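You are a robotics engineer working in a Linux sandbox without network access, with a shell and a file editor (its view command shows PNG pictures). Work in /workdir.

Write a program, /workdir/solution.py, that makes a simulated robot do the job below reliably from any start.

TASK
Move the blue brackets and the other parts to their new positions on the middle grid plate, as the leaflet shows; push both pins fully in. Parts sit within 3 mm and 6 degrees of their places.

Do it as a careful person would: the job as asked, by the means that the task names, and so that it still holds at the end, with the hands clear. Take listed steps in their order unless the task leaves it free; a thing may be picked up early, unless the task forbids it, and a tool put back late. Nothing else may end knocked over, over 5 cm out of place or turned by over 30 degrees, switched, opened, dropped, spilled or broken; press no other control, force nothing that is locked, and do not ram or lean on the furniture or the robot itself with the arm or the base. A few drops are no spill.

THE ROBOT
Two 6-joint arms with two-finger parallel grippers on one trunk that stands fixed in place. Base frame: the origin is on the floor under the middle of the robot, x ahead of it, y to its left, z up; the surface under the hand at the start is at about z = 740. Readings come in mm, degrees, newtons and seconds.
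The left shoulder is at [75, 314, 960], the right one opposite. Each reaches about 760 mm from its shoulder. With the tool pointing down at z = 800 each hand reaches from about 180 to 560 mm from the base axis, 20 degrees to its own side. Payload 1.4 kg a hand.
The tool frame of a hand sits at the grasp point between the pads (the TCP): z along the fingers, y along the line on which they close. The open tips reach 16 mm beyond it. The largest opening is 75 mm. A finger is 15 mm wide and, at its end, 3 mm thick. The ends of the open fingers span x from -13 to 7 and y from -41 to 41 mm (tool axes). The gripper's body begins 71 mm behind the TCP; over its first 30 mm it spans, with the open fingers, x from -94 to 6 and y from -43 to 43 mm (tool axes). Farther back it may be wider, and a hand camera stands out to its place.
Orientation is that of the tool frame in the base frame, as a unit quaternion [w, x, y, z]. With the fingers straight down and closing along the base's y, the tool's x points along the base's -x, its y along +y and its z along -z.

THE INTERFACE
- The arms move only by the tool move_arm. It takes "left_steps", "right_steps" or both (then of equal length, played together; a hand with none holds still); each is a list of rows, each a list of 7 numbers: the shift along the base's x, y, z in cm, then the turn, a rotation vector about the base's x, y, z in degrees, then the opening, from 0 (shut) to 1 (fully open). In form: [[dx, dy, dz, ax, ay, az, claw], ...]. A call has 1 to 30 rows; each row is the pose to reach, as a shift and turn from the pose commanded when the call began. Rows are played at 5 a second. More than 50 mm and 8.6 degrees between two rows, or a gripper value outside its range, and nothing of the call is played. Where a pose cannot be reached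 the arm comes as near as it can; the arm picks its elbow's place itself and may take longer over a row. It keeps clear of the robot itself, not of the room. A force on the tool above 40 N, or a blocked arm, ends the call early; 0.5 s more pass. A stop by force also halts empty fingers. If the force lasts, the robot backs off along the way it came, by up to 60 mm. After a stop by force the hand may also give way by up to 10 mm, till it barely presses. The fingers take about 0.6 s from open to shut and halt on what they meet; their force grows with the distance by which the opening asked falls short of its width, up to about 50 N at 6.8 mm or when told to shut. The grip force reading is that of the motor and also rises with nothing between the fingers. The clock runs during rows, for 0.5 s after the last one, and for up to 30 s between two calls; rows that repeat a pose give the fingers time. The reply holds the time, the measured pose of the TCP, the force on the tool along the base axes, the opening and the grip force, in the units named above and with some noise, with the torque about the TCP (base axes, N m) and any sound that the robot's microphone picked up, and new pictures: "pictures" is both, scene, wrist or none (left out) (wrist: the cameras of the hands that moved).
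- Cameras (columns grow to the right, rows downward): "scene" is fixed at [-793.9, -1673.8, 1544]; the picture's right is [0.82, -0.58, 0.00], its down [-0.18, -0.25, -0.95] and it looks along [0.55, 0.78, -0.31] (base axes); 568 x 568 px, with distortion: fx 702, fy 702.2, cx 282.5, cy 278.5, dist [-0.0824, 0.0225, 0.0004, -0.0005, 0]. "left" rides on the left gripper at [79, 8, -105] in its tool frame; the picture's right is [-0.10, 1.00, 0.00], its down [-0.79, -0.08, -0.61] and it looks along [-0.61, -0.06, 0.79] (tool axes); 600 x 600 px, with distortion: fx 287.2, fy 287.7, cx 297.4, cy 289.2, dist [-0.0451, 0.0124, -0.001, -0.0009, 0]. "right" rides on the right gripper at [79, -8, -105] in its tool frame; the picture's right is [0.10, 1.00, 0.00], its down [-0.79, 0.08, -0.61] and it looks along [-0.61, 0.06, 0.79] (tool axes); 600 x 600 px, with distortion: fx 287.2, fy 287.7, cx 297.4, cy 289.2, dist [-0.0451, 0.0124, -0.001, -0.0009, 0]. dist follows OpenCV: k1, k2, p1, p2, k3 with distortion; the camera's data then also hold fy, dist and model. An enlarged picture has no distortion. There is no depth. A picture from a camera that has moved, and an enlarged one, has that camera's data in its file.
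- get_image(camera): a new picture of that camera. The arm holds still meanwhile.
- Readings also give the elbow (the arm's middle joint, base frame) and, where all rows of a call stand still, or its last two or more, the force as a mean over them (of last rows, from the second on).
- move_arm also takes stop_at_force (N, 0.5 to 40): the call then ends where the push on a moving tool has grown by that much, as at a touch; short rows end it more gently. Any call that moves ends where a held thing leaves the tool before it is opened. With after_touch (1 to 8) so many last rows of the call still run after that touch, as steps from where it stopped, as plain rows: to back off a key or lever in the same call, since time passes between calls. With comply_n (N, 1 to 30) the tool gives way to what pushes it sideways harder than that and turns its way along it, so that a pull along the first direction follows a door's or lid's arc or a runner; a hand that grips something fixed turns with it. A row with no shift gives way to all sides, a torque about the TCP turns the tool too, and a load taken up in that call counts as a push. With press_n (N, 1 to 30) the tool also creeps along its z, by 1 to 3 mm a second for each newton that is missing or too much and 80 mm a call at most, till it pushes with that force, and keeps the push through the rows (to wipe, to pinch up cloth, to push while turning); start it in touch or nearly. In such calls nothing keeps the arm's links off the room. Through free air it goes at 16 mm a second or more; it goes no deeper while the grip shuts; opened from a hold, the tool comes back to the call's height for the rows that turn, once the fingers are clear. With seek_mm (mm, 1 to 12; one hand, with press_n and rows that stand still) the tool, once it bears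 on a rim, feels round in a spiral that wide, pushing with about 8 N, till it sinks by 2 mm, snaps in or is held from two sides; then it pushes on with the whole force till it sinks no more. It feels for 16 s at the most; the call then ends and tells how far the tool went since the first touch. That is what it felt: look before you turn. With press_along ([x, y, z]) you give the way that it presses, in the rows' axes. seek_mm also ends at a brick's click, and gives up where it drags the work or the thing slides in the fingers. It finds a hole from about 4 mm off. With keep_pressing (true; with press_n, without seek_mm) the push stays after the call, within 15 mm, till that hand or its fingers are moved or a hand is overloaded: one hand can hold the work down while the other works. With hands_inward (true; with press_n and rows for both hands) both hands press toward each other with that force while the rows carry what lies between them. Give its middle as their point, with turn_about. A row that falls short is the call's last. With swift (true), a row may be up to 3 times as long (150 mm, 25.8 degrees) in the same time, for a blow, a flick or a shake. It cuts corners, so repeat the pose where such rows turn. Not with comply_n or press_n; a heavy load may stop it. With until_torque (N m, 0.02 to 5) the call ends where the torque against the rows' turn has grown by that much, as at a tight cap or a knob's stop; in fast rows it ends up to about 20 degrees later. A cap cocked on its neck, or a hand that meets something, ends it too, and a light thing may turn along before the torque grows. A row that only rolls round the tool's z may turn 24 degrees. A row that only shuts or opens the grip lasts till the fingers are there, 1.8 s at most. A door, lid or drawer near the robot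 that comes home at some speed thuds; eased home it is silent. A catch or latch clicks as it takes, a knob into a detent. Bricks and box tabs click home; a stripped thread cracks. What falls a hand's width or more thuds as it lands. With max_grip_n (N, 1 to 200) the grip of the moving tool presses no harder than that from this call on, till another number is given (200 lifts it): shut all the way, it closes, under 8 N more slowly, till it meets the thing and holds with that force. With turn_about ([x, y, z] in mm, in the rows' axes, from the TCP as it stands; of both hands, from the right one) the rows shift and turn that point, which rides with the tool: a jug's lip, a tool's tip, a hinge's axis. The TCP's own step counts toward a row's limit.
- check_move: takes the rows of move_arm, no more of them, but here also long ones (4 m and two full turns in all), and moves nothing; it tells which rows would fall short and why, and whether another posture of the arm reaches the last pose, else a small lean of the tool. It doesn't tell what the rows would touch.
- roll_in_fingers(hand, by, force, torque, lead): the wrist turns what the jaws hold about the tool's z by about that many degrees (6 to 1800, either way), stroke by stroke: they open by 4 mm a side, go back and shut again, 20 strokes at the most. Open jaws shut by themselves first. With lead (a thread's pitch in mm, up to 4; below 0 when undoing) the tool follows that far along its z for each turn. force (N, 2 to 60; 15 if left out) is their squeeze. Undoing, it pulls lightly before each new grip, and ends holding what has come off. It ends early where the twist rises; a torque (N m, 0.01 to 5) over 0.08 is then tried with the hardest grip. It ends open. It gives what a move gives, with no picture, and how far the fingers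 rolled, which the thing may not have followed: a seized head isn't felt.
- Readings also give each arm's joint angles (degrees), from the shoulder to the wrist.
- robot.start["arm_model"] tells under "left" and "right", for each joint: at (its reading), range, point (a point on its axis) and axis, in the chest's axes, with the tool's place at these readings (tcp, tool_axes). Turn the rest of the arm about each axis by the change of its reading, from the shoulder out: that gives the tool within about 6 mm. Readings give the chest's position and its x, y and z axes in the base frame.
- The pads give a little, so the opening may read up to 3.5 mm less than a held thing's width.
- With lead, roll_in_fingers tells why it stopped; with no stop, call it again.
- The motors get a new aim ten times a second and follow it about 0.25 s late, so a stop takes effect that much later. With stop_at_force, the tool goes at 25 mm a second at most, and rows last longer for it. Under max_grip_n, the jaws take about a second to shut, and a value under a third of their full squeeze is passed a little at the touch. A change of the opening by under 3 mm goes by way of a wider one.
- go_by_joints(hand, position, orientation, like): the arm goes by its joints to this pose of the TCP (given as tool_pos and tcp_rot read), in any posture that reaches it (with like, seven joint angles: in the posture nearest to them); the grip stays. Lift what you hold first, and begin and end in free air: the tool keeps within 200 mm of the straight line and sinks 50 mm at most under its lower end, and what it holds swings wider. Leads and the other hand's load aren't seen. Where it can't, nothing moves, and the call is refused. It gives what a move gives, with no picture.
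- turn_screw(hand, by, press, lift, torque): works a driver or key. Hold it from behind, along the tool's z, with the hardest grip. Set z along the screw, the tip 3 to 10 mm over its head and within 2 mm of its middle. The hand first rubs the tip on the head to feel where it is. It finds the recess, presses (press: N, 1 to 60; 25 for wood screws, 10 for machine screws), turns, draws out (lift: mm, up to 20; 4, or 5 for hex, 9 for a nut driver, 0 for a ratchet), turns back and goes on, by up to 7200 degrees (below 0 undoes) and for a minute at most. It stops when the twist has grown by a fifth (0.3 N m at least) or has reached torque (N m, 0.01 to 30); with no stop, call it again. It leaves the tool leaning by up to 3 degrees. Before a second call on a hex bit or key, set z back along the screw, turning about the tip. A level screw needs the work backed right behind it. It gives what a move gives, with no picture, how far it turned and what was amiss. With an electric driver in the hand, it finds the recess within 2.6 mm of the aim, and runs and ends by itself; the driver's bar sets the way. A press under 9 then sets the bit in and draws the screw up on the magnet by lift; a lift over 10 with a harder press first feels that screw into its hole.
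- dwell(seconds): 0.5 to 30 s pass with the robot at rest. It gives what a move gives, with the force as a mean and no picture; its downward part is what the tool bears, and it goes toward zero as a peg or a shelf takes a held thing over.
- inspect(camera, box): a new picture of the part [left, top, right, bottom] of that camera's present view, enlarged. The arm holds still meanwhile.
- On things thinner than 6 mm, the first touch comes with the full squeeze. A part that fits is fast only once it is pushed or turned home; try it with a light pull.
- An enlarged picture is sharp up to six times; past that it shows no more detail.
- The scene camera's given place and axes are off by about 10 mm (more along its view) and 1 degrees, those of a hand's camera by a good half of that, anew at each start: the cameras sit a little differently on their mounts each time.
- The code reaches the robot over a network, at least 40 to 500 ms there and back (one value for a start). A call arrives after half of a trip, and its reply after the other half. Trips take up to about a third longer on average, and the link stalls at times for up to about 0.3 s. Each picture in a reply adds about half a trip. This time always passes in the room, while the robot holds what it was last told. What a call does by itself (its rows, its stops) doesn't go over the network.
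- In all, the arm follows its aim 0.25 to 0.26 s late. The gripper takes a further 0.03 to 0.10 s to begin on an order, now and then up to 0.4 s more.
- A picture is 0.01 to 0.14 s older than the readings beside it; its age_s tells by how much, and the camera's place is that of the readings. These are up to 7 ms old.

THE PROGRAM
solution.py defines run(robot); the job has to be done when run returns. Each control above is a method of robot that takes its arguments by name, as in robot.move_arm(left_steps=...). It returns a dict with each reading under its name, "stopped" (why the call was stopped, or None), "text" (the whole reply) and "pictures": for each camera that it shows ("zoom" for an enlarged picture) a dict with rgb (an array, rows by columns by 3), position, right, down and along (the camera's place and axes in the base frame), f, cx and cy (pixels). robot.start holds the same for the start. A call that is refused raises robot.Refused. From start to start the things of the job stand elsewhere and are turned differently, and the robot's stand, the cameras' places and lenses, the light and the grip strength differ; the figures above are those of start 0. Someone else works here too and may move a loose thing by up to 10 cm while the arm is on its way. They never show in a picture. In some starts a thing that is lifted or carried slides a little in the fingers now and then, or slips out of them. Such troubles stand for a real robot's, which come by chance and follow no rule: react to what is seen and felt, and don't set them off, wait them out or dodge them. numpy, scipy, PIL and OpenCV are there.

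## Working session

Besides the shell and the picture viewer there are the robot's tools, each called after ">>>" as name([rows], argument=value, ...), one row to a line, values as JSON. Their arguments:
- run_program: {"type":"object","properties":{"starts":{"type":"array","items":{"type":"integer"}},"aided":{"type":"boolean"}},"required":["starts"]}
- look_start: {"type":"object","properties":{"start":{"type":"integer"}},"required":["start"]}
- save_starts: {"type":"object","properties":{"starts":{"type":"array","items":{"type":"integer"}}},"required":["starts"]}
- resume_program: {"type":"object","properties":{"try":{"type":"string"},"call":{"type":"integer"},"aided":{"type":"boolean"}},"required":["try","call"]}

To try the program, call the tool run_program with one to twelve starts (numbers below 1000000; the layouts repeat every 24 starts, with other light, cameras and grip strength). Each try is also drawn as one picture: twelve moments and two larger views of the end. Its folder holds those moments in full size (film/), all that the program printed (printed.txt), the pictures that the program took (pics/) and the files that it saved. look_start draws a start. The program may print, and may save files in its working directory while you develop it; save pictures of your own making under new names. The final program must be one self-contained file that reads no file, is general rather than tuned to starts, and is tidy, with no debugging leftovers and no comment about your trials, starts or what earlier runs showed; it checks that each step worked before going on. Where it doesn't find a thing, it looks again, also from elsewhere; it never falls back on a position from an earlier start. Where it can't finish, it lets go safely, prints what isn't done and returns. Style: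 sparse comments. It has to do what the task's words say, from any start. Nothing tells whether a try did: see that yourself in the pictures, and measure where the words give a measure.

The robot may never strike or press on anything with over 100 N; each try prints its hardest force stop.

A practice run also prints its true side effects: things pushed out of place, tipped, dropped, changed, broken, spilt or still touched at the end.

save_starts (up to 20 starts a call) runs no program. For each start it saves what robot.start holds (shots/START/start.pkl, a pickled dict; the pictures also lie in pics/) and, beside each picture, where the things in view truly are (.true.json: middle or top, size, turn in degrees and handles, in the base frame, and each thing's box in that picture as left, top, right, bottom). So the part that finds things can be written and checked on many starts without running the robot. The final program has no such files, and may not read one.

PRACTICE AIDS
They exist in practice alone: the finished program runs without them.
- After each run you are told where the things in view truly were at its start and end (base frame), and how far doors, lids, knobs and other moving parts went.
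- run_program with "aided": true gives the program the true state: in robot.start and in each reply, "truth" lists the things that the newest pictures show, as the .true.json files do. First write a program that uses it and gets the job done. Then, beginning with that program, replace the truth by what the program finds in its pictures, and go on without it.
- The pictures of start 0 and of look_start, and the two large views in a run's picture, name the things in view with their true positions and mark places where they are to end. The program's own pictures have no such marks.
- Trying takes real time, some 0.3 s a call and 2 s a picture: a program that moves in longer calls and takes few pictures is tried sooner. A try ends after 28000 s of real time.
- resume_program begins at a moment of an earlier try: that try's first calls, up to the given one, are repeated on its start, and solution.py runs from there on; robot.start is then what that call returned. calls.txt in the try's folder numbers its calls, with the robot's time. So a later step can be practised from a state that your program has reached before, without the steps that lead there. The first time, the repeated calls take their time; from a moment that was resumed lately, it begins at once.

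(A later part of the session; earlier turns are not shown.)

```bash
cd /workdir && sed -n 450,1000p solution.py
```

```text
# ---------------------------------------------------------------- the arms

class Chain:
    """Kinematics of one arm: a turret, three pitch joints and a two-axis wrist."""

    def __init__(self, start, hand):
        model = start["arm_model"][hand]
        chest = pose(start["chest position"])
        chest[:3, :3] = Rotation.from_matrix(np.array(start["chest axes"]).T).as_matrix()
        self.at, self.range = np.array(model["at"])[JOINTS], np.array(model["range"])[JOINTS]
        self.points = P = apply(chest, np.array(model["point"])[JOINTS])
        self.axes = unit(np.array(model["axis"])[JOINTS] @ chest[:3, :3].T)
        tool = pose(model["tcp"])
        tool[:3, :3] = Rotation.from_matrix(np.array(model["tool_axes"]).T).as_matrix()
        self.tool = chest @ tool
        wrist = P[5] + self.axes[5] * ((P[4] - P[5]) @ self.axes[5])
        self.wrist = apply(inv(self.tool), wrist)
        self.shoulder = np.array([norm(P[1, :2] - P[0, :2]), P[1, 2]])
        self.links = norm(np.diff([P[1], P[2], P[3], wrist], axis=0))
        out = unit(P[1] - P[0]) * (1, 1, 0)
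        side = np.cross(UP, out)
        self.sense = np.sign((self.axes * [UP, side, side, side, out, self.tool[:3, 2]]).sum(1))
        self.zero = np.zeros(6)
        self.zero = self.at - self.solve(self.tool)

    def forward(self, q):
        """The tool's pose, and the joints' points and axes."""
        T, points, axes = np.eye(4), [], []
        for point, axis, angle in zip(self.points, self.axes, q - self.at):
            points.append(apply(T, point))
            axes.append(T[:3, :3] @ axis)
            T = T @ pose(point, axis * angle) @ pose(-point)
        return T @ self.tool, np.array(points), np.array(axes)

    def solve(self, T, bend=0.0):
        """Joint angles with the elbow up; the tool is drawn in till the elbow has that bend."""
        wrist, x, z = apply(T, self.wrist), T[:3, 0], T[:3, 2]
        dx, dy = wrist[:2] - self.points[0, :2]
        out = np.array([dx, dy, 0]) / np.hypot(dx, dy)
        side = np.array([-out[1], out[0], 0])
        hang = np.arctan2(z @ out, -z[2])
        upper, fore, last = self.links
        r = np.hypot(dx, dy) - last * np.sin(hang) - self.shoulder[0]
        h = wrist[2] + last * np.cos(hang) - self.shoulder[1]
        span = upper ** 2 + fore ** 2 + 2 * upper * fore * np.cos(np.radians(bend))
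        r = min(r, np.sqrt(max(span - h * h, 0)))
        elbow = np.arccos(np.clip((r * r + h * h - upper ** 2 - fore ** 2) / (2 * upper * fore), -1, 1))
        pitch = np.arctan2(r, h) - np.arctan2(fore * np.sin(elbow), upper + fore * np.cos(elbow))
        axis = out * np.cos(hang) + UP * np.sin(hang)
        return self.zero + self.sense * np.degrees([
            np.arctan2(dy, dx), pitch, elbow, np.pi - hang - pitch - elbow,
            np.arcsin(np.clip(z @ side, -1, 1)), np.arctan2(axis @ T[:3, 1], -axis @ x)])

    def slack(self, q):
        """Degrees to spare before a joint nears its limit or the elbow is nearly straight."""
        to_limit = np.minimum(q - self.range[:, 0], self.range[:, 1] - q).min()
        return min(to_limit - 4, (q[2] - self.zero[2] - LEAST_BEND) / 2)

    def within(self, q, margin):
        return np.clip(q, self.range[:, 0] + margin, self.range[:, 1] - margin)


class Arm:
    """One arm, with a Kalman filter on how its true pose differs from its readings.

    The state holds joint offsets, sag under gravity, shifts of the base and of the tool,
    and a passing error per joint. Backlash is followed from the way each joint last turned.
    """
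    SIGMA = np.r_[2, 1.5, 1.5, 2, 2, 2, [0.8] * 6, 11, 11, 5, 1.5, 1.5, 1.5, 0.4, 0.4, 0.4]
    PASSING = np.array([0.08, 0.08, 0.12, 0.25, 0.2, 0.15])
    BACKLASH = np.array([0.115, 0.04, 0, 0, 0.04, 0.03])

    def __init__(self, robot, hand):
        self.robot, self.hand, self.chain = robot, hand, Chain(robot.start, hand)
        self.state, self.cov = np.zeros(27), np.diag(np.r_[self.SIGMA, self.PASSING] ** 2)
        self.lash, self.lag, self.q = np.zeros(6), np.zeros(6), self.chain.at
        self.take(robot.start)
        self.side = 1 if hand == "left" else -1
        self.home = pose((270, 440 * self.side, 980)) @ tool_turn(0, 0)
        self.aim, self.opening = self.read, WIDEST
        self.mount = self.given_mount = inv(self.read) @ View(robot.start["pictures"][hand]).read
        self.finger_pictures = []
        self.other = self.held = self.held_width = self.grip = self.grip_cov = self.white = None

    def take(self, reply):
        self.read = pose(reply[self.hand + "_tool_pos"])
        self.read[:3, :3] = Rotation.from_quat(np.roll(reply[self.hand + "_tcp_rot"], -1)).as_matrix()
        self.width = reply[self.hand + "_gripper_width"]
        q = self.chain.solve(self.read)
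        turned, self.q = q - self.q, q
        self.lash = np.clip(self.lash - turned, -self.BACKLASH, self.BACKLASH)
        kept = np.exp(-0.1 - norm(turned) / 25)
        fade = np.r_[np.ones(21), np.full(6, kept)]
        self.state *= fade
        self.cov = self.cov * np.outer(fade, fade) + np.diag(np.r_[np.zeros(21), self.PASSING ** 2 * (1 - kept ** 2)])

    def calibrate(self, reply):
        """Finds the camera's place on the hand from the open fingers, in this picture and the earlier ones."""
        self.finger_pictures.append((reply["pictures"][self.hand], self.width))
        views, options = [(View(picture), finger_edges(width)) for picture, width in self.finger_pictures], []
        for ahead in range(-24, 25, 8):
            mount, score = self.given_mount @ pose(ahead * UP), -abs(ahead) / 500
            cov = spread([4, 4, 7, 0.4, 0.4, 0.4], mount)
            for view, edges in views:
                view.T = mount
                fit = Fit(view, [Thing("fingers", edges, np.eye(4))], [], view.eye, cov, 3)
                score += fit.support / len(views)
                if fit.support > 0.7:
                    mount, cov = inv(fit.move) @ mount, 1.5 * fit.cov
            options.append((score, mount))
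        self.mount = max(options, key=lambda option: option[0])[1]

    def effect(self, q):
        """How the state shifts and turns the tool at these joint angles."""
        T, points, axes = self.chain.forward(q)
        J = np.vstack([np.radians(np.cross(axes, T[:3, 3] - points)).T, axes.T])
        lever = (axes * np.cross(UP, apply(T, (-40, 0, -90)) - points)).sum(1) / 400
        return np.hstack([J, J * lever, np.eye(6)[:, :3], np.kron(np.eye(2), T[:3, :3]), J])

    def error(self, q, lash=0.0):
        H = self.effect(q)
        return H @ self.state + H[:, :6] @ (lash + np.zeros(6))

    @property
    def T(self):
        return nudge(self.read, self.error(self.q, self.lash))

    @property
    def doubt(self):
        H = self.effect(self.q)
        return H @ self.cov @ H.T

    def learn(self, true, cov):
        """Takes in a tool pose that was fitted with self.doubt as its prior."""
        H, doubt = self.effect(self.q), self.doubt
        gain = self.cov @ H.T @ np.linalg.inv(doubt)
        for _ in range(2):
            self.state += gain @ gap(true, self.T)
        self.cov -= gain @ (doubt - cov) @ gain.T

    def reading_for(self, T, rounds=2):
        read = T
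        for _ in range(rounds):
            read = nudge(T, -self.error(self.chain.solve(read, LEAST_BEND / 2)))
        return read

    def play(self, aims, opening=None, picture=False, **options):
        """Plays commanded poses as rows; returns the reply of the last call."""
        self.opening = self.opening if opening is None else float(np.clip(opening, 0, WIDEST))
        for first in range(0, len(aims), 30):
            part = aims[first:first + 30]
            rows = [[*map(float, gap(aim, self.aim) * (0.1, 0.1, 0.1, 1, 1, 1)), self.opening / WIDEST] for aim in part]
            shown = "wrist" if picture and first + 30 >= len(aims) else "none"
            reply = self.robot.move_arm(**{self.hand + "_steps": rows}, pictures=shown, **options)
            self.take(reply)
            self.aim = part[-1]
            if reply["stopped"]:
                # A stop sets the other arm's commanded pose to its measured one too.
                self.other.take(reply)
                self.other.aim = self.other.read
            if reply["stopped"] or "out of reach" in reply["text"]:
                self.aim = self.read
                break
        return reply

    def line(self, goal, step=8.0):
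        d = gap(goal, self.aim)
        n = int(np.ceil(max(norm(d[:3]) / step, norm(d[3:]) / 4, 1)))
        return [nudge(self.aim, d * k / n) for k in range(1, n + 1)]

    def shift(self, d, step=8.0, **options):
        goal = nudge(self.aim, np.array(d, float))
        goal = self.chain.forward(self.chain.within(self.chain.solve(goal, LEAST_BEND - 7), 1))[0]
        return self.play(self.line(goal, step) + [goal], **options)

    def correct(self, T, pressing=(0, 0, 0), **options):
        """Moves the true tool to T, allowing for its mean lag, except for what comes of pressing that way."""
        lag, way = gap(self.aim, self.read), np.r_[pressing, 0, 0, 0]
        self.lag = np.clip(self.lag + 0.5 * (lag - self.lag - way * (way @ (lag - self.lag))), -MOST_LAG, MOST_LAG)
        return self.shift(gap(T, self.T) + self.lag - lag, **options)

    def unbend(self):
        """Goes by the joints to a higher pose well within their limits."""
        q = self.chain.within(self.chain.solve(nudge(self.read, 70 * UP), LEAST_BEND + 10), 12)
        T = self.chain.forward(q)[0]
        turn = np.roll(Rotation.from_matrix(T[:3, :3]).as_quat(), 1)
        self.take(self.robot.go_by_joints(hand=self.hand, position=T[:3, 3].tolist(), orientation=turn.tolist(),
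                                          like=np.insert(q, 2, 0).tolist()))
        self.aim = T

    def snap(self):
        return View(self.robot.get_image(camera=self.hand)["pictures"][self.hand])


# ---------------------------------------------------------------- the gripper (tool axes)

FINGER = np.array([(16, -8.2, 3.2), (-8.3, -29, 7.4), (-34, -53, 18.1), (-47, -77, 25), (-56, -97, 30)])
FINGER_FRONT = 5.0
CAMERA_BOX = (73, 99), (-21, 21), (-134, -106)
WRIST_BOX = (-75, -13), (-30, 30), (-230, -130)


def tool_turn(yaw, lean, tilt=0.0):
    """The tool pointing down, leaning toward yaw with its camera behind."""
    return pose(turn=(0, 0, yaw)) @ pose(turn=(tilt, 0, 0)) @ pose(turn=(0, 180 - lean, 0))


def finger_section(z, width, side):
    back, thick = (np.interp(-z, -FINGER[:, 0], FINGER[:, k]) for k in (1, 2))
    return back, side * width / 2, side * (width / 2 + thick)


def finger_edges(width):
    return [Wire(np.array([(5, 18.1, -34), (5, 7.4, -8.3), (5, 3.2, 16), (5, -0.5, 16), (-8.1, 0, 16), (-43.6, 0, -34)])
                 * (1, side, 1) + (0, side * width / 2, 0)) for side in (-1, 1)]


@lru_cache(None)
def hand_model(width, whole=False):
    """The fingers and the body that the hand's camera sees; if whole, the camera and the wrist too."""
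    def section(z, side):
        back, inner, outer = finger_section(z, width, side)
        return box((back, FINGER_FRONT), (inner, outer), [z])

    pieces = [np.vstack([section(a, side), section(b, side)]) for side in (-1, 1) for a, b in ((16, -8.3), (-8.3, -56))]
    pieces.append(box((-97, 9), (-max(46, width / 2 + 33), max(46, width / 2 + 33)), (-130, -51)))
    if whole:
        pieces += [box(*CAMERA_BOX), box((9, 73), (-21, 21), (-150, -115)), box(*WRIST_BOX)]
    return [Solid(points, drawn=False) for points in pieces]


@lru_cache(None)
def hand_points(width):
    """Points on the fingers, the body and the camera, for clearance checks."""
    points = [box(np.linspace(-97, 7, 7), np.linspace(-1, 1, 7) * max(44, width / 2 + 31), (-55, -87)),
              *(box(*(np.linspace(*ends, 3) for ends in size)) for size in (CAMERA_BOX, WRIST_BOX))]
    for z, side in itertools.product((16, 11, 5, -2, -9, -17, -25, -34, -47), (-1, 1)):
        back, inner, outer = finger_section(z, width, side)
        points.append(box(np.linspace(back, FINGER_FRONT, int((FINGER_FRONT - back) / 9) + 2), (inner, outer), [z]))
    return np.vstack(points)


# ---------------------------------------------------------------- grasps

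Grasp = namedtuple("Grasp", "cost width opening taking holding")
Grasp.__doc__ = "The tool's pose on a part as it takes it, and once the part lies flat on the pads."
FLIPS = [(0, 0, 0), (0, 0, 180), (180, 0, 0), (0, 180, 0)]
ACROSS = {"x": pose(turn=(0, 0, 90)), "y": pose(), "z": pose(turn=(90, 0, 0))}


class Kind:
    """A sort of part: its shape, the grasps that it allows and how it goes into its seat.

    sides: how low the fingertips go on it, and where its flanks end
    lead, mates: how far it goes into its seat, and the points that meet the seat
    pinches: (axis, width, spots) by which to take it when it lies askew
    shifts, tilts, most_lean: the range of its upright grasps
    turns: the turns after which it looks the same
    tinted: how many of its solids have its colour
    feed: the heights through which it is fed to its seat
    down, play, snug: how far it may be above and beside its seat when let go, and off it afterwards
    flats: (turn, height of its outline) for each way in which it lies on a level surface
    berth: how much wider than the part the fingers open
    """

    def __init__(self, model, width, sides, lead, mates, pinches, shifts=(0,), tilts=(0,), most_lean=50,
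                 turns=FLIPS[:2], tinted=1, feed=(6, -2, -7, -12), down=0.9, play=2.5, snug=2.0, flats=(), berth=18):
        self.model, self.width, self.sides, self.pinches = model, width, sides, pinches
        self.feed, self.down, self.play, self.snug, self.flats = feed, down, play, snug, flats
        self.lead, self.mates = lead, np.array(mates, float)
        self.grasps = []
        for lean, shift, tilt in itertools.product(range(-35, most_lean + 1, 5), shifts, tilts):
            cost = ((lean - 8) / 28) ** 2 + ((shift - shifts[0]) / 28) ** 2 + abs(tilt) / 4 + 2 * (tilt != 0)
            self.grasps.append(Grasp(cost, width, min(width + berth, WIDEST),
                                     self.upright(lean, shift, tilt), self.upright(lean, shift, 0)))
        self.grasps.sort(key=lambda grasp: grasp.cost)
        solids = [piece for piece in model if isinstance(piece, Solid)]
        self.corners = np.vstack([solid.points for solid in solids])
        self.body = Solid(np.round(np.vstack([solid.points for solid in solids[:tinted]]))).points
        self.points = np.vstack([np.linspace(a, b, int(norm(b - a) / 9) + 2) for solid in solids
                                 for a, b in solid.ends if norm(b - a) > 2.2])
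        self.points = np.unique(np.round(self.points / 2) * 2, axis=0)
        self.centre = (self.corners.min(0) + self.corners.max(0)) / 2
        self.radius = norm(self.corners - self.centre).max()
        self.turns = [pose(self.centre, turn) @ pose(-self.centre) for turn in turns]

    def upright(self, lean, shift, tilt):
        G = tool_turn(0, lean, tilt)
        G[:3, 3] = (shift, 0, 0) - apply(G, PAD)
        G[2, 3] += self.sides[0] - apply(G, box((-8.2, 5), (-self.width / 2, self.width / 2), [16]))[:, 2].min()
        G[:3, 3] -= G[:3, 1] * (G[:3, 1] @ (G[:3, 3] - (shift, 0, np.mean(self.sides))))
        return G

    def way_out(self, seat):
        return -seat[:3, 0] if self is PIN else UP

    def apart(self, A, B):
        """How far the part's farthest point is from its place in B, taking equal poses as one."""
        return min(norm(apply(A @ turn, self.corners) - apply(B, self.corners)).max() for turn in self.turns)

    def meets(self, G, opening):
        hand, part = Thing("hand", hand_model(opening), G), Thing("part", self.model, inv(G))
        return hand.depth(self.points, 2).min() < -1 or part.depth(hand_points(opening), 2).min() < 1

    def bearing(self, G, width):
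        """The lesser of the areas in mm² by which the two pads bear on the part."""
        pads = [box(range(-7, 5, 2), [side * (width / 2 - 1)], range(15, -6, -2)) for side in (-1, 1)]
        return min(4 * (Thing("part", self.model, inv(G)).depth(pad, 1) < 0).sum() for pad in pads)

    @cached_property
    def all_grasps(self):
        grasps = list(self.grasps)
        for axis, width, spots in self.pinches:
            for spot, angle, flip, shallow in itertools.product(spots, range(0, 360, 15), (0, 180), (0, 3)):
                at = pose(spot) @ ACROSS[axis] @ pose(turn=(0, angle, 0)) @ pose(turn=(0, 0, flip))
                G = at @ pose(-PAD - shallow * UP)
                area = self.bearing(G, width)
                if area < 18 or self.meets(G, width + 3):
                    continue
                base = 1.8 + (60 / area) ** 2 + norm(spot - self.centre) / 30
                for margin, tilts in ((7, (0, 16)), (14, (0, 16)), (26, (31, 45))):
                    opening = min(width + margin, WIDEST)
                    if not self.meets(G, opening):
                        for tilt in np.union1d(tilts, np.negative(tilts)):
                            taking = at @ pose(turn=(tilt, 0, 0)) @ inv(at) @ G
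                            if tilt == 0 or self.bearing(taking, width * np.cos(np.radians(tilt))) >= 18:
                                cost = base + 4 * (opening < width + 8) + abs(tilt) / 8 + 5 * (abs(tilt) > 20)
                                grasps.append(Grasp(cost, width, opening, taking, G))
        return sorted(grasps, key=lambda grasp: grasp.cost)


TILTS = (0, -7, 7, -11, 11, -14, 14, -17, 17)
PEGS = [(-25, 0, -10), (25, 0, -10)]
BY_PEG = [("x", 8, [(25, 0, -6)]), ("y", 8, [(25, 0, -6)])]
RISER = Kind(riser_model(), 28, (5, 20), 10, PEGS,
             [("y", 28, [*box((0, 22), [0], (7, 13)), (33, 0, 10)]),
              ("z", 20, [*box((0, 11), (-6, 6), [10]), *box([0], (-12, 12), [10])]), *BY_PEG], (0, -12, 12), TILTS)
BRACKET = Kind(bracket_model(), 28, (7, 30), 10, PEGS,
               [("y", 28, [(0, 0, 12), (0, 0, 20), (0, 0, 29), (26, 0, 4.5)]), ("z", 9, box([29], (-11, 11), [4.5])),
                ("z", 37, box([0], (-9, 9), [18.5])), ("x", 29, box([0], (-9, 9), [22])),
                ("x", 70, box([0], (-6, 6), [4.5])), ("y", 7, [(0, 10.5, 31)]), *BY_PEG], tinted=3)
PILLAR = Kind(pillar_model(), 20, (3.5, 18), 10, [(0, 0, -10)],
              [("y", 20, box([0], [0], (3, 9, 15))), ("y", 8, [(0, 0, -6)]), ("y", 6, [(0, 0, 24)])],
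              turns=[(0, 0, a) for a in range(0, 360, 15)])
LINK = Kind(link_model(), 12, (9, 26), 28, [(-75, 0, 0), (75, 0, 0)],
            [("y", 12, box((0, 40, 70), [0], (9, 17))), ("z", 26, box((0, 25, 45, 70), (-1.5, 1.5), [13]))],
            (0, -12, 12, -24, 24, -34, 34), most_lean=45, turns=FLIPS, feed=(23, 14, 7, 2.5, 2.5, 2.5, 2.5),
            down=4, play=1.6, snug=2.8, flats=[((90, 0, 0), 11.5), ((0, 0, 0), 25.5)])
STRIP = Kind(strip_model(), 50, (-6, 6), 9, [(-50, 0, 0), (50, 0, 0)],
             [("y", 50, box((0, 25, 48), [0], (3, 6.5))), ("z", 6, [*box((0, 35), (-15, 15), [3]), (52, 0, 3)])],
             (0, -15, 15, -30, 30, -45, 45), turns=FLIPS, flats=[((0, 0, 0), 5.5)])
PIN = Kind(pin_model(), 16, (-5, 5), 38, [(38, 0, 0)],
           [("y", 16, [(-8, 0, 0)]), ("y", 8, box((12, 22), [0], [0]))], (-12.5,),
           turns=[(a, 0, 0) for a in range(0, 360, 10)], tinted=2, feed=(34, 26, 17, 8, 0, -7), down=4, snug=1.5,
           flats=[((0, 7, 0), 7)], berth=11)


# ---------------------------------------------------------------- planning

class Trouble(Exception):
    """A step didn't work; the part is looked for and the step is tried again."""


class Stuck(Exception):
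    """The job cannot go on."""


class Part(Thing):
    """A part of the job. seated says that it sits in holes, so that its pose is exact."""

    def __init__(self, name, kind, colour):
        super().__init__(name, kind.model, None)
        self.kind, self.colour, self.seated, self.fell = kind, colour, False, False

    def put(self, T, seated=False):
        self.T, self.seated, self.fell, self.grow = T, seated, False, 0.0 if seated else 1.0


def clearance(points, obstacles, margins=0.0):
    """The least distance of the points from the table and the obstacles, beyond their margins."""
    lo, hi, depths = points.min(0), points.max(0), [points[:, 2] - TABLE]
    for thing in (TRUNK, *obstacles):
        if norm(thing.T[:3, 3] - thing.T[:3, 3].clip(lo, hi)) < thing.radius + 15:
            depths.append(thing.depth(points))
    return (np.min(depths, 0) - margins).min()


def approach(tool):
    """The steepest way to and from this tool pose that stays between the pads."""
    return unit(UP - tool[2, 1] * tool[:3, 1] - 0.8 * abs(tool[2, 1]) * tool[:3, 2])


def stance_cost(arm, tool, opening, away, obstacles, ease):
    """How awkward it is to work at this tool pose and to leave it by the shift away; ease narrows the margins."""
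    points = hand_points(opening)
    there = apply(tool, points)
    if there[:, 2].min() < TABLE - ease or arm.chain.slack(arm.chain.solve(tool)) < -8:
        return np.inf
    room = ease + clearance(there, obstacles, np.where(points[:, 2] > -3, -1, 2))
    if room < 1:
        return np.inf
    read = arm.reading_for(tool, 1)
    slack = ease + min(arm.chain.slack(arm.chain.solve(T)) for T in (read, nudge(read, away)))
    if slack < 0 or ease + clearance(np.vstack([there + 0.4 * away, there + away]), obstacles) < 0.5:
        return np.inf
    return 3 * np.exp(-slack / 4) + 3 * np.exp(-(room - 1) / 1.5) + tool[2, 1] ** 2


def best_stance(arm, kind, T, grasp, obstacles, seat, ease):
    """The cheapest of the part's equal poses for this grasp, with its cost; seat if it is put there."""
    G = grasp.holding if seat else grasp.taking
    options = [(T @ turn, T @ turn @ G) for turn in kind.turns]
    options = sorted((pair for pair in options if pair[1][2, 2] < -0.2),
                     key=lambda pair: pair[1][2, 1] ** 2 - min(arm.chain.slack(arm.chain.solve(pair[1])), 25) / 50)
    best = np.inf, None
    for option, tool in options[:4]:
        away = (kind.lead + 10) * kind.way_out(T) if seat else 24 * approach(tool)
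        cost = stance_cost(arm, tool, grasp.opening, away, obstacles, ease)
        # A camera that is level with the plate can't see its holes.
        cost += seat * max(PLATE_TOP + 25 - apply(tool, arm.mount[:3, 3])[2], 0) / 3
        if cost >= best[0]:
            continue
        if seat:
            free = clearance(apply(tool, hand_points(grasp.width)), obstacles) > 1.5 - ease
        else:
            free = not any(kind.meets(inv(option) @ nudge(tool, k * away), grasp.opening) for k in (0, 0.5))
        best = (cost, option) if free else best
    return best


def hands_apart(first, second, rel, margin=4.0):
    """Whether two hands with these openings keep clear, the second being at rel from the first."""
    return all(Thing("hand", hand_model(a, True), T).depth(hand_points(b), 5).min() > margin
               for a, b, T in ((first, second, inv(rel)), (second, first, rel)))


@lru_cache(None)
def offering_poses(arm):
    """Tool poses between the arms at which this arm has room to spare in all joints."""
    turns = itertools.product(range(0, 360, 20), range(-30, 91, 15), range(-75, 76, 15))
    poses = [pose(MEETING) @ tool_turn(*turn) for turn in turns]
    return np.array([T for T in poses if arm.chain.slack(arm.chain.solve(T)) > 12])


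Meeting = namedtuple("Meeting", "taker grasp tool")


class Planner:
    """Chooses hands and grasps for a move, by way of a parking place or a hand-over if need be."""

    def __init__(self, arms, kind, goal, stations, obstacles, failed):
        self.arms, self.kind, self.obstacles, self.failed = arms, kind, obstacles, failed
        self.stations, self.known, self.targets = stations, {}, [(0.0, goal)]
        if kind is PIN:
            # A pin may be let go short of home, as it is pushed in afterwards.
            self.targets.append((1.0, nudge(goal, 12 * kind.way_out(goal))))

    def stance(self, arm, T, grasp, seat, ease=0.0):
        key = arm.hand, T.tobytes(), (grasp.holding if seat else grasp.taking).tobytes(), grasp.opening, seat, ease
            self.known[key] = best_stance(arm, self.kind, T, grasp, self.obstacles, seat, ease)

    def lifting(self, arm, T, grasp, ease=0.0):
        """The cost and the pose of a pick; grasps like those that have failed cost more."""
        cost, at = self.stance(arm, T, grasp, False, ease)
        if at is not None:
            cost += 1.5 * sum(hand is arm and norm(gap(old.taking, grasp.taking)) < 20 for hand, old in self.failed)
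        return cost + grasp.cost, at

    def first_step(self, T):
        """The arm, the grasp and the pose by which to pick the part up, or None."""
        return (self.take(T, self.kind.grasps, PARKING + 1.5, 0)[1] or self.take(T, self.kind.grasps, 13, 1)[1]
                or self.take(T, self.kind.all_grasps, 28, 2)[1])

    def any_grasp(self, T):
        """The easiest way to lift the part, wherever it can be taken from there."""
        best = np.inf, None
        for grasp, arm in itertools.product(self.kind.all_grasps, self.arms):
            if grasp.cost < best[0]:
                cost, at = self.lifting(arm, T, grasp, EASE)
                best = (cost, (arm, grasp, at)) if cost < best[0] else best
        return best[1]

    def rough_pinch(self, T):
        """A pinch of no set width that only serves to lift the part out of a tight spot; failures vary it."""
        centre, best, rng = apply(T, self.kind.centre), (np.inf, None), np.random.default_rng(len(self.failed))
        turns = itertools.product(range(0, 360, 10), (0, 15, 30), (0, -12, 12))
        for arm, turn, rise in itertools.product(self.arms, turns, (0, 3)):
            tool = tool_turn(*turn)
            tool[:3, 3] = centre + rise * UP - apply(tool, PAD)
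            G, opening = inv(T) @ tool, round(2 * np.abs(apply(inv(tool) @ T, self.kind.corners)[:, 1]).max()) + 10
            cost = stance_cost(arm, tool, opening, 24 * UP, self.obstacles, EASE) + rise / 2 + abs(turn[2]) / 6
            cost += 2 * len(self.failed) * rng.random()
            if cost < best[0] and opening <= WIDEST and not self.kind.meets(G, opening):
                best = cost, (arm, Grasp(cost, 0, opening, G, G), T)
        return best[1]

    def take(self, T, grasps, limit, detours):
        best = limit, None
        for grasp, arm in itertools.product(grasps, self.arms):
            if grasp.cost < best[0]:
                cost, at = self.lifting(arm, T, grasp)
                if cost < best[0]:
                    rest, step = self.onward(arm, grasp, best[0] - cost, detours)
                    if step is not None:
                        best = cost + rest, (arm, grasp, at)
        return best

    def cheaper(self, best, rest, arm, seat, grasp, ease):
        """The cost and the pose of putting the part in that seat, if that beats best."""
        if rest >= best[0]:
            return best
        cost, at = self.stance(arm, seat, grasp, True, ease)
        return (rest + cost, at) if rest + cost < best[0] else best

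    def onward(self, arm, grasp, limit, detours, ease=0.0):
        """The cost and the next step with the part in hand: a pose to put it at, a meeting, or None."""
        sight = unit(apply(grasp.holding, arm.mount[:3, 3]) - self.kind.centre)
        edge_on = self.kind is STRIP and abs(sight[2]) < 0.33 - ease / 30
        by_shank = self.kind is PIN and grasp.width < PIN.width
        best = limit, None
        for rest, target in () if edge_on or by_shank else self.targets:
            best = self.cheaper(best, rest, arm, target, grasp, ease)
        for rest, station in self.parking if detours > 0 and PARKING < best[0] else ():
            best = self.cheaper(best, rest, arm, station, grasp, ease)
        for rest, taker, second in self.receiving if detours > 1 and HANDOVER < best[0] else ():
            if rest < best[0] - 1 and taker is not arm:
                tool = self.meet(arm, grasp, taker, second)
                if tool is not None:
                    return rest, Meeting(taker, second, tool)
        return best

    @cached_property
    def parking(self):
        routes = [(self.take(station, self.kind.grasps, 6, 0), station) for station in self.stations]
        return sorted(((PARKING + cost, station) for (cost, step), station in routes if step), key=lambda r: r[0])

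    @cached_property
    def receiving(self):
        """Grasps in which a hand can take the part over and get it to its goal, cheapest first."""
        options = []
        for grasp, arm in itertools.product(self.kind.all_grasps, self.arms):
            if grasp.cost < 3 and np.allclose(grasp.taking, grasp.holding) and sum(arm is o[1] for o in options) < 120:
                rest, step = self.onward(arm, grasp, 7, 1)
                if step is not None:
                    options += [(HANDOVER + grasp.cost + rest, arm, grasp._replace(holding=turn @ grasp.holding))
                                for turn in self.kind.turns[::len(self.kind.turns) // 12 or 1]]
        return sorted(options, key=lambda option: option[0])
```

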